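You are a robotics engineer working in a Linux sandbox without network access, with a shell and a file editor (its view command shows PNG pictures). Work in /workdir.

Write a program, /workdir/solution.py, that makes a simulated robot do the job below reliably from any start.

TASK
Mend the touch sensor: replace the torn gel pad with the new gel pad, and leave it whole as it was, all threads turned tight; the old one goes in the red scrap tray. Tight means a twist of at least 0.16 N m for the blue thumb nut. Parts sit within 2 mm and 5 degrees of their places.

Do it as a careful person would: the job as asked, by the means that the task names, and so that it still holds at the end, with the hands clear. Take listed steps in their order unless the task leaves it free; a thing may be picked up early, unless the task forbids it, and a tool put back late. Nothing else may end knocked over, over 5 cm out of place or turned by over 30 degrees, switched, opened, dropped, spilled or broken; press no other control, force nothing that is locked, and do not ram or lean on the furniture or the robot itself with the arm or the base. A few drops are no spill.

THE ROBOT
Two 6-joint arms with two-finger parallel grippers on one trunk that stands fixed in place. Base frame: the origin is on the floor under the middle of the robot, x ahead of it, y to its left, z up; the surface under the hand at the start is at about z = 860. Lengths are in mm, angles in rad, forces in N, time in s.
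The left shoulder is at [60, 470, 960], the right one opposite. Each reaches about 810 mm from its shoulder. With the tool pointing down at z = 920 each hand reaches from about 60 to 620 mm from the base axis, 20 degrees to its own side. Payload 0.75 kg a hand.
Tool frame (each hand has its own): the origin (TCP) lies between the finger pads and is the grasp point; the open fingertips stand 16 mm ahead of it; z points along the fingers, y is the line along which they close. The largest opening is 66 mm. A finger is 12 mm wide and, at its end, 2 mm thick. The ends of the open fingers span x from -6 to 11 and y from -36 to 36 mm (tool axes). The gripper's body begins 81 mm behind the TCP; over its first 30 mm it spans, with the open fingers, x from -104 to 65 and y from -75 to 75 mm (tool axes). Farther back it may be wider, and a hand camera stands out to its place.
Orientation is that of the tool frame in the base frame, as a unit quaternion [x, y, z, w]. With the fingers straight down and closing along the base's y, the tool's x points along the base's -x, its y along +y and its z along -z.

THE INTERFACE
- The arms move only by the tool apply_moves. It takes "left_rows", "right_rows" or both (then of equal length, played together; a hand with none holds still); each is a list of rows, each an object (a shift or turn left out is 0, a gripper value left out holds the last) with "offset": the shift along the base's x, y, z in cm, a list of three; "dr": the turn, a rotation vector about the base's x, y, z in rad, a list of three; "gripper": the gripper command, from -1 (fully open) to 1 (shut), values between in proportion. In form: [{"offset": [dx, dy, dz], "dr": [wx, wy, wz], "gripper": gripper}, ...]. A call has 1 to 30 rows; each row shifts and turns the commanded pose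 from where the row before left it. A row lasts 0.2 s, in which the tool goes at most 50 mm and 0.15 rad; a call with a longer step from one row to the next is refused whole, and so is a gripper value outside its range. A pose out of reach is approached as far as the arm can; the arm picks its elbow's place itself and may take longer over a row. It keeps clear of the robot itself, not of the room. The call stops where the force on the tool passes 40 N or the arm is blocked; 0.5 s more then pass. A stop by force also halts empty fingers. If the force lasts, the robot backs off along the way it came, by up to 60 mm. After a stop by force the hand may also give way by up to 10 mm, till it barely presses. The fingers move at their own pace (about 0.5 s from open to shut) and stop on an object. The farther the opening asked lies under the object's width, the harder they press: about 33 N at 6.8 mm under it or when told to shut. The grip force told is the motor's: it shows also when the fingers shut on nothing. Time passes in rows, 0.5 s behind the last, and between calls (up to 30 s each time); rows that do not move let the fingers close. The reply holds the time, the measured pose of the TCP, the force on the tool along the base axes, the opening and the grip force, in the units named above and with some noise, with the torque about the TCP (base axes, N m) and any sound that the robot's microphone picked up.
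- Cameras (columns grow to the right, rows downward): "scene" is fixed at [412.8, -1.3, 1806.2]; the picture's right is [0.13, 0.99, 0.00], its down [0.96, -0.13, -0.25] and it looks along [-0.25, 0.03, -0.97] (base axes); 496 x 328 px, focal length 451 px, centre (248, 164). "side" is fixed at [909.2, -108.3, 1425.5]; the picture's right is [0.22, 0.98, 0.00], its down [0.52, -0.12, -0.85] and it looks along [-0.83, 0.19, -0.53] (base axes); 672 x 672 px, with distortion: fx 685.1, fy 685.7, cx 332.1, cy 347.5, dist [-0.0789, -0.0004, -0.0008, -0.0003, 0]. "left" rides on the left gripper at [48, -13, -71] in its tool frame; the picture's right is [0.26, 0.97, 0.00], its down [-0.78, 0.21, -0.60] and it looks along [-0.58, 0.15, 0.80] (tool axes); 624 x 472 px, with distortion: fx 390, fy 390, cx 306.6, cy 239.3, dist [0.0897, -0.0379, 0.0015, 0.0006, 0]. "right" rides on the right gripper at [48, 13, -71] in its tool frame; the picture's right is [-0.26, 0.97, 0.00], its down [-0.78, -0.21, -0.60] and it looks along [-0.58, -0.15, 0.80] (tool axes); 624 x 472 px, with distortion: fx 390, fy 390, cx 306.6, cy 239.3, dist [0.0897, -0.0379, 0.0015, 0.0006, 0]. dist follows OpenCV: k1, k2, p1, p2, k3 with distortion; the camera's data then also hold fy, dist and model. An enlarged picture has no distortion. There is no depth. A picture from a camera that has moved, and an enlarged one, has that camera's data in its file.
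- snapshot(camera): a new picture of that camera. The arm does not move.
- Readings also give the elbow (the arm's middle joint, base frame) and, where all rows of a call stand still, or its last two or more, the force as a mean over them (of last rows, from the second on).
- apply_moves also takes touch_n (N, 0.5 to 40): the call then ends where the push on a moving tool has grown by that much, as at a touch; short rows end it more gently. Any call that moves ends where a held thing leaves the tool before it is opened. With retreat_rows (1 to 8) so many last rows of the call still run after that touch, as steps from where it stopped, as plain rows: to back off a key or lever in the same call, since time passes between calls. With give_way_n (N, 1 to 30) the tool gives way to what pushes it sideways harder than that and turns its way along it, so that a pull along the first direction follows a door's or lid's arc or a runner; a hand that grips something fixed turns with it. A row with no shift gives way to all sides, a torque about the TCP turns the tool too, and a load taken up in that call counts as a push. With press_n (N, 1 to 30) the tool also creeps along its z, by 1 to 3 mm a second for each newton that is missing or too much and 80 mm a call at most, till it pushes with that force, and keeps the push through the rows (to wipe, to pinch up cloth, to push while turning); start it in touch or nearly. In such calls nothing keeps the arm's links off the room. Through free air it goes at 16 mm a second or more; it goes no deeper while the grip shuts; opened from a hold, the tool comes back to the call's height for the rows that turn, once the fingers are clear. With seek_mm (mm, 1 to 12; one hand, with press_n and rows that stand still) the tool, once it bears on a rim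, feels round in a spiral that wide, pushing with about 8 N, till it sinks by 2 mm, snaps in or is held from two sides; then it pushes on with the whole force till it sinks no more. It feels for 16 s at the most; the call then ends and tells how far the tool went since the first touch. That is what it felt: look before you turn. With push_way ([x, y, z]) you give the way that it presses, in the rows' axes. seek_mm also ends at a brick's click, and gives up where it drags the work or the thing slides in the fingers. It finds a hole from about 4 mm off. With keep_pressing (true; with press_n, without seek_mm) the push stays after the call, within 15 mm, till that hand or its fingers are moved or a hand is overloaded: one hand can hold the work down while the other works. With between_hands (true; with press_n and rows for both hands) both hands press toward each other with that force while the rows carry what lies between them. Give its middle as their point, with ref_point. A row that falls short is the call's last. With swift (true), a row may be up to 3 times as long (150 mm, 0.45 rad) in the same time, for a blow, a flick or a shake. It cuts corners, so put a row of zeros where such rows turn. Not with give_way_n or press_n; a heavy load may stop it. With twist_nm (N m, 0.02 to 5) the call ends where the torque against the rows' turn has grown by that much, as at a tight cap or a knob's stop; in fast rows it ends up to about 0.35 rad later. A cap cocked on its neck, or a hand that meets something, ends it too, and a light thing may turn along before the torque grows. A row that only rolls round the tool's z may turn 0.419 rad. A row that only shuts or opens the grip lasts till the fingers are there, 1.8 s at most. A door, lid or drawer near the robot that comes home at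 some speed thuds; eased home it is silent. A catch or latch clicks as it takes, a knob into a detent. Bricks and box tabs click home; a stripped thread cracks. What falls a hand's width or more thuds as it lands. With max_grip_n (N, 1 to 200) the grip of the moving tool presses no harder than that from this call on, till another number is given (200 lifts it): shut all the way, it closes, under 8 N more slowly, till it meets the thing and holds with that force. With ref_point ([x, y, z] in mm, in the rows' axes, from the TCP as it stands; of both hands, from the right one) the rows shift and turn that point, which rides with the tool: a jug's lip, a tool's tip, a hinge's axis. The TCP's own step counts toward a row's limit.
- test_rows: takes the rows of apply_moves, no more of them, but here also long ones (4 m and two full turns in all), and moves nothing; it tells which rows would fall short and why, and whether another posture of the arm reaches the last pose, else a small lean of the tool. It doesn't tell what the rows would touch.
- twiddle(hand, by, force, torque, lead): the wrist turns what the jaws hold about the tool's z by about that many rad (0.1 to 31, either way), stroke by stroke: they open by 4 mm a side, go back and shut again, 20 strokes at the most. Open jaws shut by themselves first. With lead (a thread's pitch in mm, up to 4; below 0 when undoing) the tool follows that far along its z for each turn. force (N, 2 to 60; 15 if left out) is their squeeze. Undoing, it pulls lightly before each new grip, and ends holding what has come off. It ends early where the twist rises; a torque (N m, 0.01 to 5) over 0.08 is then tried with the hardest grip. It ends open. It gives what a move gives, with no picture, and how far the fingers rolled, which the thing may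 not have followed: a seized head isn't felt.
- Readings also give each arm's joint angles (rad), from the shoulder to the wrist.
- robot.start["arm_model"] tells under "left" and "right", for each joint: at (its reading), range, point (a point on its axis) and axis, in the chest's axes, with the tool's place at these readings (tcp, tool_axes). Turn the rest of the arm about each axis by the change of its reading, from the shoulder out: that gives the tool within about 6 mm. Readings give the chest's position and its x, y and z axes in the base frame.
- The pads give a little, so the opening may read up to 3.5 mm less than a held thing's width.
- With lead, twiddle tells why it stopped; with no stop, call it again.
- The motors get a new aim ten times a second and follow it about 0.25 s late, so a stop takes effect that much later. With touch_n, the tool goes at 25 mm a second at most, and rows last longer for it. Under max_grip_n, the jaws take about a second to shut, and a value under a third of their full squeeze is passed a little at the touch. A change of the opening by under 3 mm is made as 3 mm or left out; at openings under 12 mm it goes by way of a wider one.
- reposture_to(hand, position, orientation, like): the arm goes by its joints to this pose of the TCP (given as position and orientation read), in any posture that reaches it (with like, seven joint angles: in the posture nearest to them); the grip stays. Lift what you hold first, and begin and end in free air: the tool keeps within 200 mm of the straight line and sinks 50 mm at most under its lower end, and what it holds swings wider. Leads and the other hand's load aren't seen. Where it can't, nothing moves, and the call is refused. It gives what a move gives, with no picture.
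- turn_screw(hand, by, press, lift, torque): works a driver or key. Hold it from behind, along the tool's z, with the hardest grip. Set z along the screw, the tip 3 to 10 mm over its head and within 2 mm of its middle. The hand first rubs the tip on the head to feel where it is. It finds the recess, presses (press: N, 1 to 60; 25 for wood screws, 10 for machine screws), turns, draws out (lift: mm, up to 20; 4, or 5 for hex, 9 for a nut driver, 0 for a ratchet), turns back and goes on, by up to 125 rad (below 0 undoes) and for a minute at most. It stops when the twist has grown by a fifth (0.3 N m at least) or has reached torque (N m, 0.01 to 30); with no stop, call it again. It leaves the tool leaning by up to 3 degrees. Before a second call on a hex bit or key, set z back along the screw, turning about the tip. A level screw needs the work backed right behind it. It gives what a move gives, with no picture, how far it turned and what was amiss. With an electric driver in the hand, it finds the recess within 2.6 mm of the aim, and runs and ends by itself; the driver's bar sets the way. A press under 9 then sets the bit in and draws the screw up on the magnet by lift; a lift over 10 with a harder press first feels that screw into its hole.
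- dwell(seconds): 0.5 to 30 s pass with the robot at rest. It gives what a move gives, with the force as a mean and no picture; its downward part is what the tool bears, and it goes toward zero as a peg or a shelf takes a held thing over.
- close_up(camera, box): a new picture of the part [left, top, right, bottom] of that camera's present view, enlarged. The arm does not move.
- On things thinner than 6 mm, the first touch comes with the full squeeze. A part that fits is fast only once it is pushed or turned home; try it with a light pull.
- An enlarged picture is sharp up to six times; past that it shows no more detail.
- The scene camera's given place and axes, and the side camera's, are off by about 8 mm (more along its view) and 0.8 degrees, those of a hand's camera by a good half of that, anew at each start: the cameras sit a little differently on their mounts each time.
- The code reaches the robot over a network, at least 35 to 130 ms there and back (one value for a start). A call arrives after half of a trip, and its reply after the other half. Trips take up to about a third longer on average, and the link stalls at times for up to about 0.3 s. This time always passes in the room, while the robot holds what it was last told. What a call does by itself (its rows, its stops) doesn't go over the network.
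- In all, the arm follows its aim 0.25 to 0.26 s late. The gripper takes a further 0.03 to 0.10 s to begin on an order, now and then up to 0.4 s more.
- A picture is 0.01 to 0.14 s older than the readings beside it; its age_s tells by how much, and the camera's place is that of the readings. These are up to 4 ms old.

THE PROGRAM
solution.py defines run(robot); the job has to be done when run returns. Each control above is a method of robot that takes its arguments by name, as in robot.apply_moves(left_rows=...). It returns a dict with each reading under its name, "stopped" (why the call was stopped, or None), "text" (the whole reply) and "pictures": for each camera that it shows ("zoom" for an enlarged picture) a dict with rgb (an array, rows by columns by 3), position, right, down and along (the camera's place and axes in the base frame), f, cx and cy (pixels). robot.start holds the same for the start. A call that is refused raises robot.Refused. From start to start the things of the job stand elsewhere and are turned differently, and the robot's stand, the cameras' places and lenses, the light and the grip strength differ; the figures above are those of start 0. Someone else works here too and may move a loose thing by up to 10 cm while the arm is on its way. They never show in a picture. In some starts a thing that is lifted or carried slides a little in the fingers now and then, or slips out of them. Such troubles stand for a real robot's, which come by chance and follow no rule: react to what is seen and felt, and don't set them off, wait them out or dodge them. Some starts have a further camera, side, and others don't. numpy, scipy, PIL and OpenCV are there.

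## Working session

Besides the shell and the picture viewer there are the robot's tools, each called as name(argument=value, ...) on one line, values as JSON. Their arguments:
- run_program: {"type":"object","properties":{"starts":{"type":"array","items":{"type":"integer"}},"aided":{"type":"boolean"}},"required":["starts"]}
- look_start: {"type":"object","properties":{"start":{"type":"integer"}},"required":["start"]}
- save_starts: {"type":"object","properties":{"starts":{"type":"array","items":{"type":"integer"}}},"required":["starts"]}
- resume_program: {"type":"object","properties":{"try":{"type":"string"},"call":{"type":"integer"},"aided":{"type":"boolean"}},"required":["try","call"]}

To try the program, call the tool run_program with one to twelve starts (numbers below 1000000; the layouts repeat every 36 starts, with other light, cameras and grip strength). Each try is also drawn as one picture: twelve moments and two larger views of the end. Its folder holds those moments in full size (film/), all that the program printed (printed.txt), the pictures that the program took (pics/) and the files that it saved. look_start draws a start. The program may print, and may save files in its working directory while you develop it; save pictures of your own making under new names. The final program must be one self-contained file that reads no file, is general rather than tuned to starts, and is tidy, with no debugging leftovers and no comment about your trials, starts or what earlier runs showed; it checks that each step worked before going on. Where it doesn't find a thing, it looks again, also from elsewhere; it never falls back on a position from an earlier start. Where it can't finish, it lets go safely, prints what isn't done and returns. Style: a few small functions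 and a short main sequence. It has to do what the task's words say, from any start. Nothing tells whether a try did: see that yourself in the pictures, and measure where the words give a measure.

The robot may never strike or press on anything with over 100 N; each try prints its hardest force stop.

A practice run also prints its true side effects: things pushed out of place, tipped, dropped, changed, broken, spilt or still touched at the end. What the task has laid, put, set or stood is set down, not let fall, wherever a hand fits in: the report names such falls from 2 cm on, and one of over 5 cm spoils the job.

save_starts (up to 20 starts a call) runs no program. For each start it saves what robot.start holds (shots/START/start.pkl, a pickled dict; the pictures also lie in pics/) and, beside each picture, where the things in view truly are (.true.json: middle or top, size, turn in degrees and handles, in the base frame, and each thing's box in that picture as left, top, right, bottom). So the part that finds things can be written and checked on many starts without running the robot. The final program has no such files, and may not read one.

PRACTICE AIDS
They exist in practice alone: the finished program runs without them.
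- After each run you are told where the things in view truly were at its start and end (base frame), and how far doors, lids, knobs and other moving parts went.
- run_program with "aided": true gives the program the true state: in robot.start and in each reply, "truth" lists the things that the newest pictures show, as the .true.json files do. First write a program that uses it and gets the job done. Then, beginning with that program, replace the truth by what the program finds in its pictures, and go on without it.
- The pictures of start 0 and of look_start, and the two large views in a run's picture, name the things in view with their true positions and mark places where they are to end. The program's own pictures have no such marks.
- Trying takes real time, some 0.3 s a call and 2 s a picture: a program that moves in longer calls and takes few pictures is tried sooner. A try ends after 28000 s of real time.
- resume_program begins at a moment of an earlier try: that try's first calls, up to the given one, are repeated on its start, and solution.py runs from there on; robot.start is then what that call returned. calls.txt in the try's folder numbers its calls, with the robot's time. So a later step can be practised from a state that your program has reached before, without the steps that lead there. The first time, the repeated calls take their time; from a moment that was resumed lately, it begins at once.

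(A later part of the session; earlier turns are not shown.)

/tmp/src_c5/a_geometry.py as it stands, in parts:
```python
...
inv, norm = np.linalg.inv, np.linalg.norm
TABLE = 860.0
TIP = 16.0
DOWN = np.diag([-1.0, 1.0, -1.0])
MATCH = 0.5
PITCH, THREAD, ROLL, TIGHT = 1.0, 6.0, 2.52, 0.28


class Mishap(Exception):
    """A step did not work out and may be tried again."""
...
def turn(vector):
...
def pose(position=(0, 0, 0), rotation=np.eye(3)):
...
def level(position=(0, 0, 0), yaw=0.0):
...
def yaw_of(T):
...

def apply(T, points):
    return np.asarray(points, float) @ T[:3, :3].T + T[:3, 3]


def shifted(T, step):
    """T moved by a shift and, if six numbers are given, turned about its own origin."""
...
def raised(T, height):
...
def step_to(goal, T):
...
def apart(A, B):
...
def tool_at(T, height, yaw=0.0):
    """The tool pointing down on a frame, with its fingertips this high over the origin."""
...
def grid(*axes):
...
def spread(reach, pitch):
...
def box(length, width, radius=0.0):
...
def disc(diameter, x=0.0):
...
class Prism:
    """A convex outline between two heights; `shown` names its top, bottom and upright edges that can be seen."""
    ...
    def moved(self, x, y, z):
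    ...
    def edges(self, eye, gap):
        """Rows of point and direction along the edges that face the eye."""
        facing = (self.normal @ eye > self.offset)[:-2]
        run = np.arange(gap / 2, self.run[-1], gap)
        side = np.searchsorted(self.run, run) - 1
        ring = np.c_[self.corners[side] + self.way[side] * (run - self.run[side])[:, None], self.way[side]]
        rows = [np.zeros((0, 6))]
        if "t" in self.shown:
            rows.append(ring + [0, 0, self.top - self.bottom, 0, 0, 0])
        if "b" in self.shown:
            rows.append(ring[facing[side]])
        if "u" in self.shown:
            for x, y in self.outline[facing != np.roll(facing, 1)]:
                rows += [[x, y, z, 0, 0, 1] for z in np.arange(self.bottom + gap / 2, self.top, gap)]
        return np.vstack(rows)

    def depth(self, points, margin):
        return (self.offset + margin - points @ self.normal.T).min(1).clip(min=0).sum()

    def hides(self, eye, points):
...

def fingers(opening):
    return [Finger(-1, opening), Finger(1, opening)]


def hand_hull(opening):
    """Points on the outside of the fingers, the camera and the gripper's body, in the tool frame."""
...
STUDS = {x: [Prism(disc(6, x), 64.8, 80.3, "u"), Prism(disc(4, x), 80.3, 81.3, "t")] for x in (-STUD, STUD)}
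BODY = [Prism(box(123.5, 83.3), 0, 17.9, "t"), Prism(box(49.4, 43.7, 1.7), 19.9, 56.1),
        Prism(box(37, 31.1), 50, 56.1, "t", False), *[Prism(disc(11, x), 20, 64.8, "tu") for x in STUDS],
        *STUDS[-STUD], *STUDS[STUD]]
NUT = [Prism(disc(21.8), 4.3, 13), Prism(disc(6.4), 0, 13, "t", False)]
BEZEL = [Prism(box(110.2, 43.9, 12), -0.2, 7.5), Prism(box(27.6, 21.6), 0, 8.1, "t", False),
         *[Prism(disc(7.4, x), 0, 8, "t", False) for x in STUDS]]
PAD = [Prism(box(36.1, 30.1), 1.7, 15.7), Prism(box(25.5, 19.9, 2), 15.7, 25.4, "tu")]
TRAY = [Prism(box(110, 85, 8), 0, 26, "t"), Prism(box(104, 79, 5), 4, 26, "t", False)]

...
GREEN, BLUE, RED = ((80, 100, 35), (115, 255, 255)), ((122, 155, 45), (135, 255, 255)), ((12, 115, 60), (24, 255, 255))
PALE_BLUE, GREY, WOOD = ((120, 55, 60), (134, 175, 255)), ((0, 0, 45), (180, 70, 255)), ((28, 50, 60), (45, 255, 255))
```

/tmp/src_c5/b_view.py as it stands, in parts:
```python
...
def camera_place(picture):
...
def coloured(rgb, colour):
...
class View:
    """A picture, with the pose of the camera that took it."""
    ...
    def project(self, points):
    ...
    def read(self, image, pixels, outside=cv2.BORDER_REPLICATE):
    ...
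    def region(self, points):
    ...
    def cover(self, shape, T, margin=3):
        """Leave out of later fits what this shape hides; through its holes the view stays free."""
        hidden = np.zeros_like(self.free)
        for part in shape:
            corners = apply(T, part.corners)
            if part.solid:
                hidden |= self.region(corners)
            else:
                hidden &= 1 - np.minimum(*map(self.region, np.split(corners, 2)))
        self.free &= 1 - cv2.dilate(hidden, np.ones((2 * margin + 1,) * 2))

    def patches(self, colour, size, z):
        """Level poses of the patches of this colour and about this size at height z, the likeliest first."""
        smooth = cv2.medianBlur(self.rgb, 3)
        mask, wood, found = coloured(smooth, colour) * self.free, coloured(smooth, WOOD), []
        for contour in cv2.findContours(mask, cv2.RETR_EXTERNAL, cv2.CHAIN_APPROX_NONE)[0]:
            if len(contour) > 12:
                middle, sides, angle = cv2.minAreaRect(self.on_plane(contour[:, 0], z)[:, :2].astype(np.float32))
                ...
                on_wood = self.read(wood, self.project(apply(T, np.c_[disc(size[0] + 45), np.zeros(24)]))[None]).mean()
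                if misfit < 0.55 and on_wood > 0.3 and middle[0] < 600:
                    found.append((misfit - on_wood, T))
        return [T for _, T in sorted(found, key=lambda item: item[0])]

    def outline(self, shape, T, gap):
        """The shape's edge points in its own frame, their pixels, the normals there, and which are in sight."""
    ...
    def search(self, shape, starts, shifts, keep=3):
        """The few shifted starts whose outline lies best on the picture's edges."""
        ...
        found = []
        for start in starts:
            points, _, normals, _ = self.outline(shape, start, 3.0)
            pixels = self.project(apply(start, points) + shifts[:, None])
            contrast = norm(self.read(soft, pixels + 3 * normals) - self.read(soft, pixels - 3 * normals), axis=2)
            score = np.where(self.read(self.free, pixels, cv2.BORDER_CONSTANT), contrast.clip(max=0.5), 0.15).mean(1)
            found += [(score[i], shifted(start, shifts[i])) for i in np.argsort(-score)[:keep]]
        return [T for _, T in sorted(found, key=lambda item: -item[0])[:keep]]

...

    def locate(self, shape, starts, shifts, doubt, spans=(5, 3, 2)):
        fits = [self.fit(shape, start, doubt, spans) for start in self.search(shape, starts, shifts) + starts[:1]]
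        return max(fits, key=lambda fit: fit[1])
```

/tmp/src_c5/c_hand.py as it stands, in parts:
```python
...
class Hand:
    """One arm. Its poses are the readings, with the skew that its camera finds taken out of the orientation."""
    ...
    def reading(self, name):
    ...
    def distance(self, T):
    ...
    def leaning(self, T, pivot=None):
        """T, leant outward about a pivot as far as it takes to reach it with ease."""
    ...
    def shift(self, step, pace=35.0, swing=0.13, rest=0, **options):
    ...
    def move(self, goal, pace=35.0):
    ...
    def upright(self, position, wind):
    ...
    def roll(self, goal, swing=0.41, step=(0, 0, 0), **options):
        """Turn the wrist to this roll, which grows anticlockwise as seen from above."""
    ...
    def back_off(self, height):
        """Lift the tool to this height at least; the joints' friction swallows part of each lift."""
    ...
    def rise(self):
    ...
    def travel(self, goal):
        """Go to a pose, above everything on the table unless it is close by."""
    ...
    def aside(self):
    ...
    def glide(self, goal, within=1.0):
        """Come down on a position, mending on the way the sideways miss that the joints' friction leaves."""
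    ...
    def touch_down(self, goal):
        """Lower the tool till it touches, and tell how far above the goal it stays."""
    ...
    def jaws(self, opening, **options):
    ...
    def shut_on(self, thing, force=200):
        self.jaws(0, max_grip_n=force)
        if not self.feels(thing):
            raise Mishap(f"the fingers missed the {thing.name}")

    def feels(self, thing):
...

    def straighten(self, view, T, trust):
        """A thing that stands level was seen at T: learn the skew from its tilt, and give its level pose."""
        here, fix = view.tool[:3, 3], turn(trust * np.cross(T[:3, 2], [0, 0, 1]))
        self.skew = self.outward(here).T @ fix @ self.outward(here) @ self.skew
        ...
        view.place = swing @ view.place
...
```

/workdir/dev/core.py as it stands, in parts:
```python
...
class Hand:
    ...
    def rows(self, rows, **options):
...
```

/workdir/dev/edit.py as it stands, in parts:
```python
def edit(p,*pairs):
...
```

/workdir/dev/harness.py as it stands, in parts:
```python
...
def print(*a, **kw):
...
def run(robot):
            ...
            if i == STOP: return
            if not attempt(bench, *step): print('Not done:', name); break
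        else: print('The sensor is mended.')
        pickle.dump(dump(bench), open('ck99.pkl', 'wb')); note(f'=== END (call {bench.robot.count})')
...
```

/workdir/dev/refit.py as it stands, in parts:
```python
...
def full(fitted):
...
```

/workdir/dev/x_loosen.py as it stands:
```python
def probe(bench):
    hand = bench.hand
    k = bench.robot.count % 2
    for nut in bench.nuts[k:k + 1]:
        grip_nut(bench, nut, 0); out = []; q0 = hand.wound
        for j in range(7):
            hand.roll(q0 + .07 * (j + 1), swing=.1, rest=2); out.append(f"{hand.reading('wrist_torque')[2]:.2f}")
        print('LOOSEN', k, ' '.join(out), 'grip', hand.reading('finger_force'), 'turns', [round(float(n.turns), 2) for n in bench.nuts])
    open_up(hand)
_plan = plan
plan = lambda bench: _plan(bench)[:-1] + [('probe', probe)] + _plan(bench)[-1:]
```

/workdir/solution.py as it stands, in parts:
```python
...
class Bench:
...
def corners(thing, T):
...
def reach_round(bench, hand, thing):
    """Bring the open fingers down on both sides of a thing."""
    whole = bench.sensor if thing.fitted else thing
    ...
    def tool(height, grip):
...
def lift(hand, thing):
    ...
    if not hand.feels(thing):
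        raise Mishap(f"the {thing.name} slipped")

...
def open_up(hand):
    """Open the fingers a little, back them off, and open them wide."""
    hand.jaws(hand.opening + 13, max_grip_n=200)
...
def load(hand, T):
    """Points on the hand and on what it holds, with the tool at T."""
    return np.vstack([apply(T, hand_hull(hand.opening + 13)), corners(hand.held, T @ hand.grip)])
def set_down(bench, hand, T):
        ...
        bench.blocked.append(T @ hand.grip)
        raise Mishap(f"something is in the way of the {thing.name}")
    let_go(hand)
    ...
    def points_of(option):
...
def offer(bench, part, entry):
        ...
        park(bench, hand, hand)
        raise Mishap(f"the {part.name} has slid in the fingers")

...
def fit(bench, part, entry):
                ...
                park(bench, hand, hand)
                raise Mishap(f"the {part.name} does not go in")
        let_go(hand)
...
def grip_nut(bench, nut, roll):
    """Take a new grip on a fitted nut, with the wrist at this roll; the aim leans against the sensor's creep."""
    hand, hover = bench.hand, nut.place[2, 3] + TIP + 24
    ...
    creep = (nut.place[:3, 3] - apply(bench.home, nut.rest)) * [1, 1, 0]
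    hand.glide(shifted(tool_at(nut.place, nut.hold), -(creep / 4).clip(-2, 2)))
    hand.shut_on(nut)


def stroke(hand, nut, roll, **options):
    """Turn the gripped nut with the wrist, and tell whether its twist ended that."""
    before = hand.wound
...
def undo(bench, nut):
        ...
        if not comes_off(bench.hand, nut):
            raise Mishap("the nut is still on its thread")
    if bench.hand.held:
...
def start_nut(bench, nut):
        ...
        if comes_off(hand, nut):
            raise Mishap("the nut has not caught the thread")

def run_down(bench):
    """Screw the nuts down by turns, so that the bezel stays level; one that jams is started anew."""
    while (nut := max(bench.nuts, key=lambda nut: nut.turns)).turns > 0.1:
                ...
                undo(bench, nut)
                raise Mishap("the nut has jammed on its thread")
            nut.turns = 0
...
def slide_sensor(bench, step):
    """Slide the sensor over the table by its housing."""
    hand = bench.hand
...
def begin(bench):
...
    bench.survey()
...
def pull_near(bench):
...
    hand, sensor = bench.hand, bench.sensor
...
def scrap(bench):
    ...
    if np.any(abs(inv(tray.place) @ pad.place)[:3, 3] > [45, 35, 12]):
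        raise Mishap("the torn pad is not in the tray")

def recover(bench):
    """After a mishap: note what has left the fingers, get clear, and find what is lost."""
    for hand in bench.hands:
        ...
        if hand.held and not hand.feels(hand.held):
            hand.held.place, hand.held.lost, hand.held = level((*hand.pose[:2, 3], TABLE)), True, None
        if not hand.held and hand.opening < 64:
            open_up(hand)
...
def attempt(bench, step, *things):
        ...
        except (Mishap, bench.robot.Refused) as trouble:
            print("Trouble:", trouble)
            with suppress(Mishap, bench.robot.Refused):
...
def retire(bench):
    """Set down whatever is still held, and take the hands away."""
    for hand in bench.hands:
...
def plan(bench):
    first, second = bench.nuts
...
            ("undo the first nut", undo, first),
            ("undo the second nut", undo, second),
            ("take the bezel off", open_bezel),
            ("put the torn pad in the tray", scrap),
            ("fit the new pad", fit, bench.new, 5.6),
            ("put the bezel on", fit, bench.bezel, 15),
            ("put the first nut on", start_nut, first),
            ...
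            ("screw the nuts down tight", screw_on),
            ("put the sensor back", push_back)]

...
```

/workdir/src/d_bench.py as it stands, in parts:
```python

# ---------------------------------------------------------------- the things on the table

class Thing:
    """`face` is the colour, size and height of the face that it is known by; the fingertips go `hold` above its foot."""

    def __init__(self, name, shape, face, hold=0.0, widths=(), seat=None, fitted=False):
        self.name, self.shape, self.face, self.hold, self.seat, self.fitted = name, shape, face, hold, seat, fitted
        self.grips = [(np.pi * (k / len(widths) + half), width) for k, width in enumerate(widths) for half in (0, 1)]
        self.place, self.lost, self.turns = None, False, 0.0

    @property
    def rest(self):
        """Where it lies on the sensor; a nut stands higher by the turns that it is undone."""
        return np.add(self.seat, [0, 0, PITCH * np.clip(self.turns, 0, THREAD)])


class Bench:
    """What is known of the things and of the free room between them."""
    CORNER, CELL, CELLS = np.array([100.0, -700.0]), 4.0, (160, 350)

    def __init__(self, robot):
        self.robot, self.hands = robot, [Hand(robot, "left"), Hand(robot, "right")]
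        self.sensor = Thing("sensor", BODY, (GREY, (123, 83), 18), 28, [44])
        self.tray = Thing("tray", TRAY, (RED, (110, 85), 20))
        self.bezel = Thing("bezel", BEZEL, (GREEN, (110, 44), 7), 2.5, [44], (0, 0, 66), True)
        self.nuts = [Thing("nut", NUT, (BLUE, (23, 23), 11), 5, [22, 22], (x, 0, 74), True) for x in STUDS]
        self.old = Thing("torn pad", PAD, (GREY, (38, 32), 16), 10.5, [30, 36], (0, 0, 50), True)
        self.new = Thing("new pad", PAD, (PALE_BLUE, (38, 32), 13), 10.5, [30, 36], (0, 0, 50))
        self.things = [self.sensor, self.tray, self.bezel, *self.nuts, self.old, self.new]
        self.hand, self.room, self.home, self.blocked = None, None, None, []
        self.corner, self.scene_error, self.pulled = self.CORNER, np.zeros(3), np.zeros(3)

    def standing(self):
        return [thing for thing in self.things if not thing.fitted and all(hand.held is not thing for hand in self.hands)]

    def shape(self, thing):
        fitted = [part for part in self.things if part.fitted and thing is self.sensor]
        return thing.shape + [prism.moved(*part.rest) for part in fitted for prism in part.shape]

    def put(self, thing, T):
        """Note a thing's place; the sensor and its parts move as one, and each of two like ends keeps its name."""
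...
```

```bash
cd /workdir && cat > /tmp/e.py <<'EOF'
exec(open('/workdir/dev/edit.py').read())
edit('a_geometry.py',
("MATCH = 0.5\nPITCH, THREAD, ROLL, TIGHT = 1.0, 6.0, 2.52, 0.28\n",
 "LEAN, ROLL, FAR = 0.7, 2.52, 650.0\nPITCH, THREAD, SNUG, TIGHT = 1.0, 6.0, 0.22, 0.32\nMATCH, SURE = 0.5, 0.7\n"),
("def apply(T, points):", "def tilt_of(T):\n    return np.arccos(np.clip(T[2, 2], -1, 1))\n\n\ndef apply(T, points):"),
("            rows.append(ring[facing[side]])", "            rows.append(ring[facing[side] | (eye[2] < self.bottom)])"),
("""    def depth(self, points, margin):
        return (self.offset + margin - points @ self.normal.T).min(1).clip(min=0).sum()
""", """    def clearance(self, points):
        return (points @ self.normal.T - self.offset).max(1).min()
"""),
("""NUT = [Prism(disc(21.8), 4.3, 13), Prism(disc(6.4), 0, 13, "t", False)]""",
 """NUT = [Prism(disc(21.8), 4.3, 13), Prism(disc(13), 0, 4.3, "bu"), Prism(disc(6.4), 0, 13, "tb", False)]"""),
("""TRAY = [Prism(box(110, 85, 8), 0, 26, "t"), Prism(box(104, 79, 5), 4, 26, "t", False)]""",
 """TRAY = [Prism(box(110, 85, 8), 0, 26, "t", False), Prism(box(104, 79, 5), 4, 26, "t", False),
        *[Prism(box(104, 3) + [0, y], 0, 26, "") for y in (-41, 41)],
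        *[Prism(box(3, 79) + [x, 0], 0, 26, "") for x in (-53.5, 53.5)]]"""),
("def fingers(opening):", "def corners(shape, T):\n    return apply(T, np.vstack([prism.corners for prism in shape]))\n\n\ndef fingers(opening):"),
)
edit('b_view.py',
("""            corners = apply(T, part.corners)
            if part.solid:
                hidden |= self.region(corners)
            else:
                hidden &= 1 - np.minimum(*map(self.region, np.split(corners, 2)))
""", """            points = apply(T, part.corners)
            if part.solid:
                hidden |= self.region(points)
            else:
                hidden &= 1 - np.minimum(*map(self.region, np.split(points, 2)))
"""),
("""        \"\"\"Level poses of the patches of this colour and about this size at height z, the likeliest first.\"\"\"
""", """        \"\"\"Level poses of the patches of this colour at height z, those of about this size and on wood first.\"\"\"
"""),
("""                if misfit < 0.55 and on_wood > 0.3 and middle[0] < 600:
""", """                if misfit < slack and on_wood > 0.6 - 0.55 * slack and 150 < middle[0] < 640:
"""),
("def patches(self, colour, size, z):", "def patches(self, colour, size, z, slack):"),
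("""    def locate(self, shape, starts, shifts, doubt, spans=(5, 3, 2)):
        fits = [self.fit(shape, start, doubt, spans) for start in self.search(shape, starts, shifts) + starts[:1]]
        return max(fits, key=lambda fit: fit[1])""", """    def locate(self, shape, starts, shifts, doubt, spans=(5, 3, 2), keep=3):
        fits = [self.fit(shape, start, doubt, spans) for start in self.search(shape, starts, shifts, keep) + starts[:1]]
        return max(fits, key=lambda fit: fit[1])

    def tumbled(self, shape, patch, attitudes):
        \"\"\"Locate a shape that may lie any way up, and at any height on the line of sight to a patch.\"\"\"
        ray = self.place[:3, 3] - patch[:3, 3]
        heights = np.arange(TABLE + 6, TABLE + 95, 11) - patch[2, 3]
        shifts = (heights[:, None, None] * ray / ray[2] + spread(6, 2)).reshape(-1, 3)
        middle = pose((0, 0, -np.ptp(corners(shape, pose())[:, 2]) / 2))
        starts = [pose(patch[:3, 3], rotation) @ middle for rotation in attitudes]
        return self.locate(shape, starts, shifts, np.repeat([10, 0.2], 3), (10, 7, 5, 3, 2, 2), 24)"""),
("""        for start in starts:
            points, _, normals, _ = self.outline(shape, start, 3.0)
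""", """        for start in starts:
            points, _, normals, _ = self.outline(shape, start, 3.0)
"""),
("for i in np.argsort(-score)[:keep]]", "for i in np.argsort(-score)[:3 if len(starts) < 99 else 1]]"),
)
open('/workdir/src/d_bench.py','w').write('''

# ---------------------------------------------------------------- the things on the table

class Thing:
    """`face` is the colour, size and height of the face that it is known by; the fingertips go `hold` above its foot."""

    def __init__(self, name, shape, face, hold=0.0, widths=(), seat=None, fitted=False):
        self.name, self.shape, self.face, self.hold, self.seat, self.fitted = name, shape, face, hold, seat, fitted
        self.grips = [(np.pi * (k / len(widths) + half), width) for k, width in enumerate(widths) for half in (0, 1)]
        self.place, self.lost, self.turns, self.misses = None, False, 0.0, 0

    @property
    def rest(self):
        """Where it lies on the sensor; a nut stands higher by the turns that it is undone."""
        return np.add(self.seat, [0, 0, PITCH * np.clip(self.turns, 0, THREAD)])

    @property
    def attitudes(self):
        """The ways in which it may lie after a fall."""
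        tilts = np.arange(0, 61 if self.shape is BEZEL else 181, 15)
        spins = [0] if self.shape is NUT else np.arange(0, 180, 22.5)
        return Rotation.from_euler("ZYZ", grid(np.arange(0, 360, 15), tilts, spins), degrees=True).as_matrix()

    def lose(self, position):
        self.place, self.lost, self.fitted = level(position), True, False


class Bench:
    """What is known of the things and of the free room between them."""
    CELL, CELLS = 4.0, (160, 400)
    # How far round its last place a thing is sought, in what steps, how much its pose may give, and the edges' spans.
    WIDE = 27, 3, [15, 15, 15, 0.06, 0.06, 0.08], (12, 8, 5, 3, 2)
    NEAR = 12, 1.5, [4, 4, 4, 0.012, 0.012, 0.06], (5, 3, 2)
    FINE = 1.5, 1.5, [1, 1, 0.15, 0.001, 0.001, 0.003], (4, 3, 2)

    def __init__(self, robot):
        self.robot, self.hands = robot, [Hand(robot, "left"), Hand(robot, "right")]
        self.sensor = Thing("sensor", BODY, (GREY, (123, 83), 18), 28, [44])
        self.tray = Thing("tray", TRAY, (RED, (110, 85), 20))
        self.bezel = Thing("bezel", BEZEL, (GREEN, (110, 44), 7), 2.5, [44], (0, 0, 66), True)
        self.nuts = [Thing("nut", NUT, (BLUE, (23, 23), 11), 5, [22] * 6, (x, 0, 74), True) for x in STUDS]
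        self.old = Thing("torn pad", PAD, (GREY, (38, 32), 16), 10.5, [30, 36], (0, 0, 50), True)
        self.new = Thing("new pad", PAD, (PALE_BLUE, (38, 32), 13), 10.5, [30, 36], (0, 0, 50))
        self.things = [self.sensor, self.tray, self.bezel, *self.nuts, self.old, self.new]
        self.hand, self.room, self.home, self.blocked = None, None, None, []
        self.corner, self.scene_error, self.pulled = np.array([100.0, -800.0]), np.zeros(3), np.zeros(3)

    def standing(self):
        return [thing for thing in self.things if not thing.fitted and all(hand.held is not thing for hand in self.hands)]

    def shape(self, thing):
        fitted = [part for part in self.things if part.fitted and thing is self.sensor]
        return thing.shape + [prism.moved(*part.rest) for part in fitted for prism in part.shape]

    def hand_for(self, thing, favourite):
        """The hand that holds a thing, else the favourite if it gets there, else the nearer one."""
        return min(self.hands, key=lambda hand: (hand.held is not thing, hand is not favourite
                                                 or hand.distance(thing.place) > FAR, hand.distance(thing.place)))

    def put(self, thing, T):
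        """Note a thing's place; the sensor and its parts move as one, and each of two like ends keeps its name."""
        if tilt_of(T) < 0.1:
            T = level(T[:3, 3], yaw_of(T))
        if thing.place is not None and T[:3, 0] @ thing.place[:3, 0] < 0:
            T = T @ level(yaw=np.pi)
        if thing.lost and thing in self.nuts:
            *aside, height = (inv(self.sensor.place) @ T)[:3, 3] - thing.seat
            thing.fitted = norm(aside) < 6 and abs(height - 3) < 8 and tilt_of(T) < 0.2
            thing.turns = np.clip(thing.turns, height / PITCH - 1, height / PITCH + 1)
        thing.place, thing.lost = T, False
        for part in self.things:
            if part.fitted and self.sensor.place is not None:
                part.place = self.sensor.place @ level(part.rest)

    def spot(self, view, thing, slack=0.55):
        """Patches of the thing's colour where no like thing is known to be."""
        colour, size, z = (GREEN, self.bezel.face[1], 73) if thing is self.sensor and self.bezel.fitted else thing.face
        likes = [other for other in self.things if other is not thing and other.place is not None and not other.lost
                 and other.face[0] is colour and other.shape is thing.shape]
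        for other in likes:
            view.cover(other.shape, other.place, 5)
        patches = view.patches(colour, size, TABLE + z, slack)
        return [T for T in patches if all(apart(T, other.place) > 18 for other in likes)
                and (thing.place is None or apart(T, thing.place) < 400)][:3]

    def scene(self):
        for hand in self.hands:
            hand.aside()
        picture = self.robot.snapshot(camera="scene")["pictures"]["scene"]
        return View(picture, shifted(camera_place(picture), self.scene_error))

    def outlooks(self):
        """Views of the whole table: from above with the arms out of the way, and then from the hands."""
        yield self.scene()
        for hand in self.hands:
            for angle in np.sign(hand.shoulder[1]) * np.array([-1.1, -0.6, 0]):
                hand.travel(level(hand.shoulder, angle) @ pose((260, 0, 150), DOWN))
                yield hand.view()

    def survey(self):
        """Find the things, and map the clear wood round them."""
        for count, view in enumerate(self.outlooks()):
            for thing in self.standing():
                for T in self.spot(view, thing)[:1] if thing.place is None else []:
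                    self.put(thing, raised(T, TABLE - T[2, 3]))
            if count == 0:
                self.map_room(view)
            missing = [thing.name for thing in self.standing() if thing.place is None]
            if not missing:
                return
        raise Mishap(f"the {missing[0]} is not to be seen")

    def map_room(self, view):
        for thing in self.standing():
            if thing.place is not None:
                view.free &= 1 - cv2.dilate(view.region(corners(self.shape(thing), thing.place)), np.ones((13, 13)))
        x, y = (self.corner[k] + self.CELL * np.arange(self.CELLS[k]) for k in (0, 1))
        pixels = view.project(grid(x, y, [TABLE])).reshape(len(y), len(x), 2)
        top = view.read(cv2.medianBlur(view.rgb, 5), pixels, cv2.BORDER_CONSTANT)
        rough = cv2.morphologyEx(np.log(top[..., 1] + np.float32(15)), cv2.MORPH_GRADIENT, np.ones((2, 2))) > 0.12
        taken = (rough | (coloured(top, WOOD) == 0)) * view.read(view.free, pixels)
        clear = cv2.blur(taken.astype(np.float32), (7, 7)) < 0.3
        self.room = cv2.distanceTransform(clear.astype(np.uint8), cv2.DIST_L2, 5).T * self.CELL

    def realign(self, step):
        """The hand has found the sensor this far from where the scene camera did: move the rest alike."""
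        self.scene_error, self.corner = self.scene_error + step, self.corner + step[:2]
        for thing in self.standing()[1:]:
            thing.place = shifted(thing.place, step)

    def crowding(self, points, spared=None, margin=22.0):
        """How near these points come to other things: nothing from the margin on, and 10 for each touch."""
        cells = ((points[:, :2] - self.corner) / self.CELL).astype(int).clip(0, np.subtract(self.CELLS, 1))
        gaps = [np.maximum(self.room[tuple(cells.T)], points[:, 2] - TABLE - 45).min()]
        for thing in self.standing():
            local = apply(inv(thing.place), points)
            if thing is not spared and norm(local, axis=1).min() < 100 + margin:
                gaps += [prism.clearance(local) for prism in self.shape(thing) if prism.solid]
        return 10 * np.sum((1 - np.minimum(gaps, margin) / margin) ** 3)

    def choose(self, options, cost_of, points_of, spared=None):
        """The option whose own cost and crowding add up to the least."""
        costs, least, best = [cost_of(option) for option in options], np.inf, None
        for i in np.argsort(costs):
            if costs[i] < least and (total := costs[i] + self.crowding(points_of(options[i]), spared)) < least:
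                least, best = total, options[i]
        if best is None:
            raise Mishap("there is no room")
        return best

    def see_held(self, hand):
        """A new picture from the hand, in which what it holds is measured and then left out."""
        view = hand.view()
        if hand.held:
            slides = grid(np.arange(-9, 9.1, 1.5), [-1.5, 0, 1.5], np.arange(-6, 6.1, 3)) @ view.tool[:3, :3].T
            starts = [view.tool @ pose(hand.grip[:3, 3], turn([0, pitch, 0]) @ hand.grip[:3, :3]) for pitch in (0, -0.2, 0.2)]
            T, match = view.locate(hand.held.shape, starts, slides, np.repeat([5, 0.03], 3))
            if match < MATCH:
                raise Mishap(f"the {hand.held.name} is not seen in the fingers")
            hand.grip = inv(view.tool) @ T
            view.cover(hand.held.shape, T)
        return view

    def measure(self, view, thing, scope):
        reach, pitch, doubt, spans = scope
        if thing is self.tray and any(hand.held for hand in self.hands):  # too little of it shows to tell a tilt
            doubt = np.multiply(doubt, [1, 1, 1, 0.05, 0.05, 1])
        starts = [shifted(thing.place, [0, 0, 0, 0, 0, yaw * doubt[5]]) for yaw in (0, -1, 1)]
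        return view.locate(self.shape(thing), starts, spread(reach, pitch), doubt, spans)

    def seek(self, view, thing):
        """Fits wherever the thing's colour shows: level on the table, and then, for a part, any way up."""
        for patch in self.spot(view, thing):
            starts = [raised(patch, TABLE - patch[2, 3]) @ level(yaw=np.pi * k / 20) for k in range(20)]
            yield view.locate(self.shape(thing), starts, spread(12, 3), *self.WIDE[2:])
        for patch in self.spot(view, thing, 1.1) if thing.seat and thing.lost else []:
            yield view.tumbled(thing.shape, patch, thing.attitudes)

    def sight(self, hand, thing, scope=NEAR):
        """Measure a thing's place in a new picture from the hand."""
        view = self.see_held(hand)
        T, match = self.measure(view, thing, scope)
        if scope is self.WIDE and (match < SURE or thing.lost):
            T, match = max([(T, match), *self.seek(view, thing)], key=lambda fit: fit[1])
        if match < (SURE if thing.lost else MATCH):
            thing.lost = thing.lost or scope is self.WIDE
            raise Mishap(f"the {thing.name} is not where it was")
        self.put(thing, T if thing.seat else hand.straighten(view, T))
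        return view

    def check_seat(self, view, part):
        """Give a part up for lost if its outline fits clearly better away from its seat."""
        _, seated = view.fit(part.shape, part.place, [0.3, 0.3, 0.15, 0.003, 0.003, 0.01], (3, 2))
        T, free = view.locate(part.shape, [part.place], grid([-1, 1], [-1, 1], np.arange(0, 16, 1.5)), np.repeat([3, 0.05], 3))
        if free < MATCH or (free > seated + 0.15 and norm(step_to(T, part.place)[:3]) > 2):
            part.place, part.lost, part.fitted = T, True, False
            raise Mishap(f"the {part.name} does not sit in its place")

    def look_over(self, hand, thing, side=0):
        """Look down on a thing from above everything, from its handier side or the other, and follow it if it moved."""
        for other in self.hands:
            if other is not hand:
                other.aside()
        if hand.mount is None and thing.seat:  # only a large thing shows a hand's skew
            self.look_over(hand, min(self.sensor, self.tray, key=lambda large: hand.distance(large.place)))
        stand_off = pose((25, -35 * np.sign(hand.told_mount[1, 3]) if hand.held else 0, 0))
        for _ in range(3):
            foot = level((*thing.place[:2, 3], TABLE), yaw_of(thing.place))
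            looks = [tool_at(foot, 135, yaw) @ stand_off for yaw in (np.pi / 2, -np.pi / 2)]
            look = sorted(looks, key=lambda T: abs(hand.wind(T)))[side]
            hand.travel(hand.leaning(hand.upright(look[:3, 3], np.clip(hand.wind(look), -ROLL, ROLL)), foot))
            view = self.sight(hand, thing, self.WIDE)
            if apart(foot, thing.place) < 35:
                break
        return view

    def hiding_places(self, thing):
        last = thing.place
        yield last
        yield from self.spot(self.scene(), thing, 1.1)
        for x, y in disc(260)[::4]:
            yield shifted(last, [x, y, 0])

    def hunt(self, thing):
        """Look for a lost thing where it last was, where its colour shows from above, and then round about."""
        last = thing.place
        for place in self.hiding_places(thing):
            for side in (0, 1):
                thing.place = place
                with suppress(Mishap):
                    if place[0, 3] > 170:
                        return self.look_over(self.hand_for(thing, self.hand), thing, side)
                thing.place, thing.lost = last, True
        raise Mishap(f"the {thing.name} is not to be found")
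''')
edit('c_hand.py',
("    def straighten(self, view, T, trust):", "    def straighten(self, view, T):"),
("turn(trust * np.cross(T[:3, 2], [0, 0, 1]))", "turn(np.cross(T[:3, 2], [0, 0, 1]))"),
("""        if not self.feels(thing):
            raise Mishap(f"the fingers missed""", """        if not self.feels(thing):
            thing.misses += 1
            raise Mishap(f"the fingers missed"""),
)
EOF
python3 /tmp/e.py && cat > src/e_job.py <<'EOF'


# ---------------------------------------------------------------- picking and placing

def grasp(hand, thing, yaw, pitch):
    """The tool's pose on a thing, turned about the thing's upright and pitched about the line between the fingers."""
    height = (thing.shape[0].bottom + thing.shape[0].top) / 2 if pitch else thing.hold
    pivot = thing.place @ level((0, 0, height), yaw)
    T = hand.leaning(pivot @ pose(rotation=turn([0, pitch, 0])) @ tool_at(pose(), -3 if pitch else 0), pivot)
    lowest = apply(T, [[-2, 0, TIP], [9, 0, TIP]])[:, 2].min()
    return raised(T, max(0, corners(thing.shape, thing.place)[:, 2].min() + 2 - lowest))


def choose_grasp(bench, hand, thing):
    """Yaw, pitch and width of a clear grasp that is as square as can be; after misses, the choice is varied."""
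    def cost(option):
        yaw, pitch, width = option
        T, whim = grasp(hand, thing, yaw, pitch), np.sin(99 * (yaw + pitch + 1) * thing.misses) * min(thing.misses, 5)
        lean = np.pi - tilt_of(T)
        askew = lean if thing is bench.old and not thing.fitted else abs(pitch) + (pitch != 0)
        awkward = abs(hand.wind(T)) / 3 + 100 * (lean > LEAN + 0.05 or abs(hand.wind(T)) > ROLL)
        return 3 * askew + awkward + (width - thing.grips[0][1]) / 6 + whim

    def points(option):
        return apply(grasp(hand, thing, *option[:2]), hand_hull(option[2] + 13))

    pitches = np.arange(-24, 24) * np.pi / 24 if thing.seat and not thing.fitted else [0]
    options = [(yaw, pitch, width) for yaw, width in thing.grips for pitch in pitches]
    return bench.choose(options, cost, points, bench.sensor if thing.fitted else thing)


def reach_round(bench, hand, thing):
    """Bring the open fingers down on both sides of a thing."""
    whole = bench.sensor if thing.fitted else thing
    hand.jaws(66)
    bench.look_over(hand, whole)
    yaw, pitch, width = choose_grasp(bench, hand, thing)
    hand.jaws(width + (22 if thing is bench.sensor else 13))

    def hover():
        T = grasp(hand, thing, yaw, pitch)
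        return raised(T, corners(bench.shape(thing), thing.place)[:, 2].max() + 14 + TIP - T[2, 3])

    thing.misses += 1
    for _ in range(2):
        hand.travel(hover())
        bench.sight(hand, whole)
        if apart(hand.pose, hover()) < 6:
            break
    hand.glide(grasp(hand, thing, yaw, pitch))
    hand.shift([0, 0, 2])
    hand.shut_on(thing)
    thing.misses = 0


def take(bench, hand, thing):
    if hand.held is not thing:
        reach_round(bench, hand, thing)
        hand.held, hand.grip, thing.fitted = thing, inv(hand.pose) @ thing.place, False
        hand.shift([0, 0, 35], 5)
        if not hand.feels(thing):
            raise Mishap(f"the {thing.name} slipped")


def open_up(hand):
    """Open the fingers a little, back them off, and open them wide."""
    hand.jaws(hand.opening + 13, max_grip_n=200)
    hand.shift(-35 * hand.pose[:3, 2], 8)
    hand.jaws(66)


def let_go(hand):
    thing, hand.held = hand.held, None
    thing.place = hand.pose @ hand.grip
    open_up(hand)


def carrying(hand, position, wind):
    """The tool's pose that sets the held thing down at a position: upright if the tool can lean so far, else on a face."""
    T = hand.upright(position, wind)
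    axis, tilt = np.cross((T @ hand.grip)[:3, 2], [0, 0, 1]), tilt_of(T @ hand.grip)
    swing = np.clip(tilt - np.pi / 2 * np.ceil((tilt - LEAN - 0.3) / (np.pi / 2)), -LEAN, LEAN)
    T = shifted(T, np.r_[0, 0, 0, swing * axis / (norm(axis) + 1e-9)])
    T = hand.leaning(shifted(T, position - (T @ hand.grip)[:3, 3]), pose(position))
    return raised(T, position[2] - corners(hand.held.shape, T @ hand.grip)[:, 2].min())


def load(hand, T):
    """Points on the hand and on what it holds, with the tool at T."""
    return np.vstack([apply(T, hand_hull(hand.opening + 13)), corners(hand.held.shape, T @ hand.grip)])


def set_down(bench, hand, T):
    thing = hand.held
    hand.travel(raised(T, 18))
    hand.glide(raised(T, 14), 3)
    if hand.touch_down(T) > 12:
        bench.blocked.append(T @ hand.grip)
        raise Mishap(f"something is in the way of the {thing.name}")
    let_go(hand)
    thing.lost = tilt_of(thing.place) > 0.3
    bench.sight(hand, thing, bench.WIDE)


def park(bench, hand, taker):
    """Set the held thing down on clear table, where the taker reaches it with ease."""
    def cost(option):
        T, wind = pose(option[0]), option[1]
        stretch = max(taker.distance(T), 430) + 5 * max(taker.distance(T), 550) + 3 * max(hand.distance(T), 580)
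        return stretch / 100 + apart(T, bench.sensor.place) / 300 + abs(wind) / 5

    def points(option):
        """The room for setting it down, and as much on the far side for taking it up again."""
        near = load(hand, carrying(hand, *option))
        return np.vstack([near, (near - option[0]) * [-1, -1, 1] + option[0]])

    spots = [spot for spot in grid(np.arange(220, 600, 15), np.arange(-690, 691, 15), [TABLE - 2])
             if 250 < hand.distance(pose(spot)) < FAR + 30 and taker.distance(pose(spot)) < FAR
             and bench.crowding(spot[None], margin=42) < 0.01 and all(apart(pose(spot), T) > 45 for T in bench.blocked)]
    option = bench.choose([(spot, wind) for spot in spots for wind in (0, -0.8, 0.8, -1.6, 1.6)], cost, points)
    set_down(bench, hand, carrying(hand, *option))


def held_squarely(hand):
    (pitch, cant, _), slide = hand.grip[:3, 2], hand.grip[:3, 3] - [0, 0, hand.held.hold + TIP]
    return (hand.grip[2, 2] < 0 and abs(pitch) < 0.09 and abs(cant) < (0.16 if hand.held.shape is PAD else 0.09)
            and norm(slide[:2]) < (3.5 if hand.held.shape is NUT else 6) and abs(slide[2]) < 4.5)


def fetch(bench, hand, part, squarely=True):
    """Get a part into this hand; it is set down and taken anew as often as its place or the way it lies asks."""
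    for _ in range(6):
        giver = bench.hand_for(part, hand)
        take(bench, giver, part)
        if giver is hand and (not squarely or held_squarely(hand)):
            return
        park(bench, giver, hand)
    raise Mishap(f"the {part.name} is not to be had squarely")


def stow(bench, part):
    """See that a part stands upright on the table."""
    for _ in range(6):
        hand = bench.hand_for(part, bench.hand)
        if hand.held is not part and tilt_of(part.place) < 0.1 and part.place[2, 3] < TABLE + 10:
            return
        take(bench, hand, part)
        park(bench, hand, bench.hand)
    raise Mishap(f"the {part.name} does not stand on the table")


def offer(bench, part, entry):
    """Bring a part over the rim that it has to pass, `entry` above its rest; gives the tool's pose at that rest."""
    hand = bench.hand
    fetch(bench, hand, part)
    bench.look_over(hand, bench.sensor)
    if not held_squarely(hand):
        raise Mishap(f"the {part.name} has slid in the fingers")

    def seated(yaw):
        return bench.sensor.place @ level(part.rest, yaw) @ inv(hand.grip)

    if part in bench.nuts:
        yaws = yaw_of(pose(rotation=DOWN) @ hand.grip) + np.array([-np.pi / 2, np.pi / 2])
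        yaw = max(yaws, key=lambda yaw: (hand.wind(seated(yaw)) + 3.6) % (2 * np.pi))
    else:
        yaw = min((0, np.pi), key=lambda yaw: abs(hand.wind(seated(yaw))) + yaw / 2)
    peek = -32 * np.sign(hand.told_mount[1, 3]) * (part is bench.bezel)  # right under the bezel, little is to be seen
    hand.travel(raised(seated(yaw), entry + 28) @ pose((0, peek, 0)))
    for scope, gap in ((bench.NEAR, 13), (bench.FINE, 2.5)):
        bench.sight(hand, bench.sensor, scope)
        hand.shift(step_to(seated(yaw), hand.pose) * [0, 0, 0, 0, 0, 1])
        goal = shifted(hand.pose, apply(bench.sensor.place, part.rest) - (hand.pose @ hand.grip)[:3, 3])
        hand.glide(raised(goal, entry + gap), 0.6)
    return goal


def fit(bench, part, entry):
    """Put a pad or the bezel in its place on the sensor, feeling for the way in where it lands on a rim."""
    hand = bench.hand
    if part.fitted:
        bench.look_over(hand, bench.sensor)
    else:
        goal = offer(bench, part, entry)
        before, gap = np.inf, hand.touch_down(goal)
        while 3 < gap < before - 2:
            hand.shift([0, 0, 0], press_n=8, seek_mm=3)
            before, gap = gap, hand.touch_down(goal)
        if gap > 4:
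            raise Mishap(f"the {part.name} does not go in")
        let_go(hand)
        part.fitted = True
    bench.check_seat(bench.sight(hand, bench.sensor), part)


# ---------------------------------------------------------------- the nuts

def grip_nut(bench, nut, roll):
    """Take a new grip on a fitted nut, with the wrist at this roll; the aim leans against the sensor's creep."""
    hand, hover = bench.hand, nut.place[2, 3] + TIP + 24
    hand.jaws(35)
    hand.back_off(hover)
    hand.roll(roll)
    hand.move(hand.upright(np.r_[nut.place[:2, 3], min(hand.pose[2, 3], hover + 15)], roll))
    bench.sight(hand, bench.sensor)
    creep = (nut.place[:3, 3] - apply(bench.home, nut.rest)) * [1, 1, 0]
    hand.glide(shifted(tool_at(nut.place, nut.hold), -(creep / 4).clip(-2, 2)))
    hand.shut_on(nut)


def stroke(hand, nut, roll, **options):
    """Turn the gripped nut with the wrist, and tell whether its twist ended that."""
    before = hand.wound
    try:
        return hand.roll(roll, **options)
    finally:
        nut.turns += (hand.wound - before) / (2 * np.pi)


def lift_off(bench, nut):
    """Lift an undone nut a little, and put it back if the sensor comes along."""
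    hand, start = bench.hand, bench.hand.pose
    hand.held, hand.grip, nut.fitted = nut, inv(tool_at(pose(), nut.hold)), False
    hand.back_off(start[2, 3] + 9)
    T, match = bench.measure(bench.see_held(hand), bench.sensor, bench.NEAR)
    if match < MATCH or apply(T - bench.sensor.place, nut.seat)[2] > 4:
        hand.touch_down(start)
        hand.held, nut.fitted = None, True
        raise Mishap("the nut is still on its thread")


def undo(bench, nut):
    if nut.fitted:
        pull_near(bench)
        nut.turns = min(nut.turns, THREAD)
        while nut.turns < THREAD + 0.3:
            grip_nut(bench, nut, -ROLL)
            stroke(bench.hand, nut, ROLL)
        lift_off(bench, nut)
    stow(bench, nut)


def start_nut(bench, nut):
    """Set a nut on its stud and turn it; the weakest grip then slides off it if it has caught the thread."""
    hand = bench.hand
    if nut.fitted:
        return
    nut.turns = THREAD
    hand.touch_down(offer(bench, nut, 1))
    stroke(hand, nut, -2.85, swing=0.2, step=(0, 0, -5))
    hand.shut_on(nut, 2)
    with suppress(Mishap):
        hand.back_off(hand.pose[2, 3] + 17)
    if hand.feels(nut):
        hand.shut_on(nut)
        raise Mishap("the nut has not caught the thread")
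    let_go(hand)
    nut.fitted = True
    bench.check_seat(bench.sight(hand, bench.sensor), nut)


def run_down(bench):
    """Screw the nuts down by turns, so that the bezel stays level; one that jams is started anew."""
    while (nut := max(bench.nuts, key=lambda nut: nut.turns)).turns > 0.1:
        grip_nut(bench, nut, ROLL)
        if stroke(bench.hand, nut, max(-ROLL, ROLL - 2 * np.pi * nut.turns), twist_nm=SNUG):
            if nut.turns > 2:
                undo(bench, nut)
                raise Mishap("the nut has jammed on its thread")
            nut.turns = 0


def tighten(bench, nut, twist):
    """Turn a nut on in small steps till the wrist reads this twist; the fingers may slip round it a little short of that."""
    hand = bench.hand
    for _ in range(4):
        grip_nut(bench, nut, 1.3)
        felt = [0.0]
        while felt[-1] < twist and hand.wound > -1.3 and len(felt) < 45:
            stroke(hand, nut, hand.wound - np.clip(twist - felt[-1], 0.06, 0.2), rest=2)
            felt.append(hand.reading("wrist_torque")[2])
        if max(felt) > 0.8 * twist:
            return
    raise Mishap("the nut does not come tight")


def screw_on(bench):
    for nut in bench.nuts:
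        start_nut(bench, nut)
    pull_near(bench)
    run_down(bench)
    for twist in (SNUG, TIGHT):
        for nut in bench.nuts:
            tighten(bench, nut, twist)
    open_up(bench.hand)
    view = bench.look_over(bench.hand, bench.sensor)
    for nut in bench.nuts:
        bench.check_seat(view, nut)


# ---------------------------------------------------------------- the job

def slide_sensor(bench, step):
    """Slide the sensor over the table by its housing."""
    hand = bench.hand
    reach_round(bench, hand, bench.sensor)
    start, told, gone = hand.pose, np.zeros(3), np.zeros(3)
    for _ in range(4):
        if norm(step - gone) > 8:
            hand.shift(step - gone, 8)
            told, gone = told + step - gone, (hand.pose - start)[:3, 3] * [1, 1, 0]
    hand.shift(gone - told, 8)
    hand.jaws(66)
    bench.pulled = bench.pulled + gone
    bench.put(bench.sensor, shifted(bench.sensor.place, gone))
    hand.rise()


def sweep(bench, step):
    foot = np.vstack([np.c_[box(125, 85) * k, np.full(4, 10)] for k in grid([0, 0.5, 1], [0, 0.5, 1])])
    return np.vstack([apply(shifted(bench.sensor.place, part * step), foot) for part in (0.5, 0.75, 1)])


def far_stud(hand, T):
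    return max(hand.distance(T @ level((x, 0, 0))) for x in STUDS)


def begin(bench):
    """Find the things, and choose the hand for the work."""
    bench.survey()
    guess = bench.sensor.place
    bench.hand = min(bench.hands, key=lambda hand: far_stud(hand, guess))
    bench.look_over(bench.hand, bench.sensor)
    if apart(bench.sensor.place, guess) < 30:
        bench.realign((bench.sensor.place - guess)[:3, 3] * [1, 1, 0])


def pull_near(bench):
    """Pull the sensor toward the working hand if that can't stand upright over both nuts."""
    hand, sensor = bench.hand, bench.sensor
    bench.look_over(hand, sensor)
    if far_stud(hand, sensor.place) > 538:
        steps = [step for step in spread(180, 6) if far_stud(hand, shifted(sensor.place, step)) < 515]
        slide_sensor(bench, bench.choose(steps, lambda step: norm(step) / 50, lambda step: sweep(bench, step), sensor))
        bench.look_over(hand, sensor)
    bench.home = sensor.place


def push_back(bench):
    if norm(bench.pulled) > 25:
        steps = [-part * bench.pulled for part in (0.8, 0.6, 0.4, 0.2)]
        slide_sensor(bench, bench.choose(steps, lambda step: -norm(step) / 20, lambda step: sweep(bench, step), bench.sensor))


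def scrap(bench):
    """Lay the torn pad in the tray."""
    def in_tray():
        return np.all(abs(corners(PAD, inv(tray.place) @ pad.place)).max(0) < [58, 46, 50])

    tray, pad = bench.tray, bench.old
    if pad in bench.standing() and in_tray():
        return
    hand = bench.hand_for(tray, bench.hand)
    if pad.fitted:
        take(bench, bench.hand, pad)
    fetch(bench, hand, pad, squarely=False)
    bench.look_over(hand, tray)
    floor = tray.place[:3, 3] + [0, 0, 4]
    wind = bench.choose([0, -0.8, 0.8, -1.6, 1.6], abs, lambda wind: load(hand, carrying(hand, floor, wind)), tray)
    set_down(bench, hand, carrying(hand, floor, wind))
    if not in_tray():
        raise Mishap("the torn pad is not in the tray")


def recover(bench):
    """After a mishap: note what has left the fingers, get clear, and find what is lost."""
    for hand in bench.hands:
        hand.reply = bench.robot.dwell(seconds=0.5)
        if hand.held and not hand.feels(hand.held):
            hand.held.lose((*hand.pose[:2, 3], TABLE))
            hand.held = None
        if not hand.held and hand.opening < 64:
            open_up(hand)
        hand.rise()
    for thing in bench.things:
        if thing.lost:
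            bench.hunt(thing)


def attempt(bench, step, *things):
    for count in range(10):
        try:
            if count:
                recover(bench)
            step(bench, *things)
            return True
        except (Mishap, bench.robot.Refused) as trouble:
            print("Trouble:", trouble)
    return False


def retire(bench):
    """Set down whatever is still held, and take the hands away."""
    for thing in bench.things:
        thing.lost = False
    for hand in bench.hands:
        if hand.held:
            park(bench, hand, hand)
        elif hand.opening < 64:
            open_up(hand)
        hand.aside()


def plan(bench):
    first, second = bench.nuts
    return [("find the things", begin),
            ("undo the first nut", undo, first),
            ("undo the second nut", undo, second),
            ("take the bezel off", stow, bench.bezel),
            ("put the torn pad in the tray", scrap),
            ("fit the new pad", fit, bench.new, 5.6),
            ("put the bezel on", fit, bench.bezel, 15),
            ("screw the nuts on tight", screw_on),
            ("put the sensor back", push_back)]


def run(robot):
    bench = Bench(robot)
    steps = plan(bench)
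    while steps and attempt(bench, *steps[0][1:]):
        steps.pop(0)
    attempt(bench, retire)
    print("Not done: " + "; ".join(step[0] for step in steps) if steps else "The sensor is mended.")
EOF
python3 - <<'EOF'
exec(open('/workdir/dev/edit.py').read())
edit('c_hand.py',("""            thing.misses += 1
            raise""","""            raise"""))
edit('e_job.py',("""    hand.glide(shifted(tool_at(nut.place, nut.hold), -(creep / 4).clip(-2, 2)))
    hand.shut_on(nut)
""","""    hand.glide(shifted(tool_at(nut.place, nut.hold), -(creep / 4).clip(-2, 2)))
    nut.lost = True  # till the fingers find it
    hand.shut_on(nut)
    nut.lost = False
"""),
("""    for thing in bench.things:
        if thing.lost:
            bench.hunt(thing)""","""    for thing in bench.things:
        if thing.lost:
            thing.fitted = False
            bench.hunt(thing)"""),
("""            hand.held.lose((*hand.pose[:2, 3], TABLE))
            hand.held = None
""","""            hand.held.place, hand.held.lost, hand.held = level((*hand.pose[:2, 3], TABLE)), True, None
"""))
edit('d_bench.py',("""
    def lose(self, position):
        self.place, self.lost, self.fitted = level(position), True, False
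""",""),("part.place, part.lost, part.fitted = T, True, False","part.place, part.lost = T, True"))
EOF
./build.sh None None dev/x_loosen.py
```

```text
1281 solution.py
```

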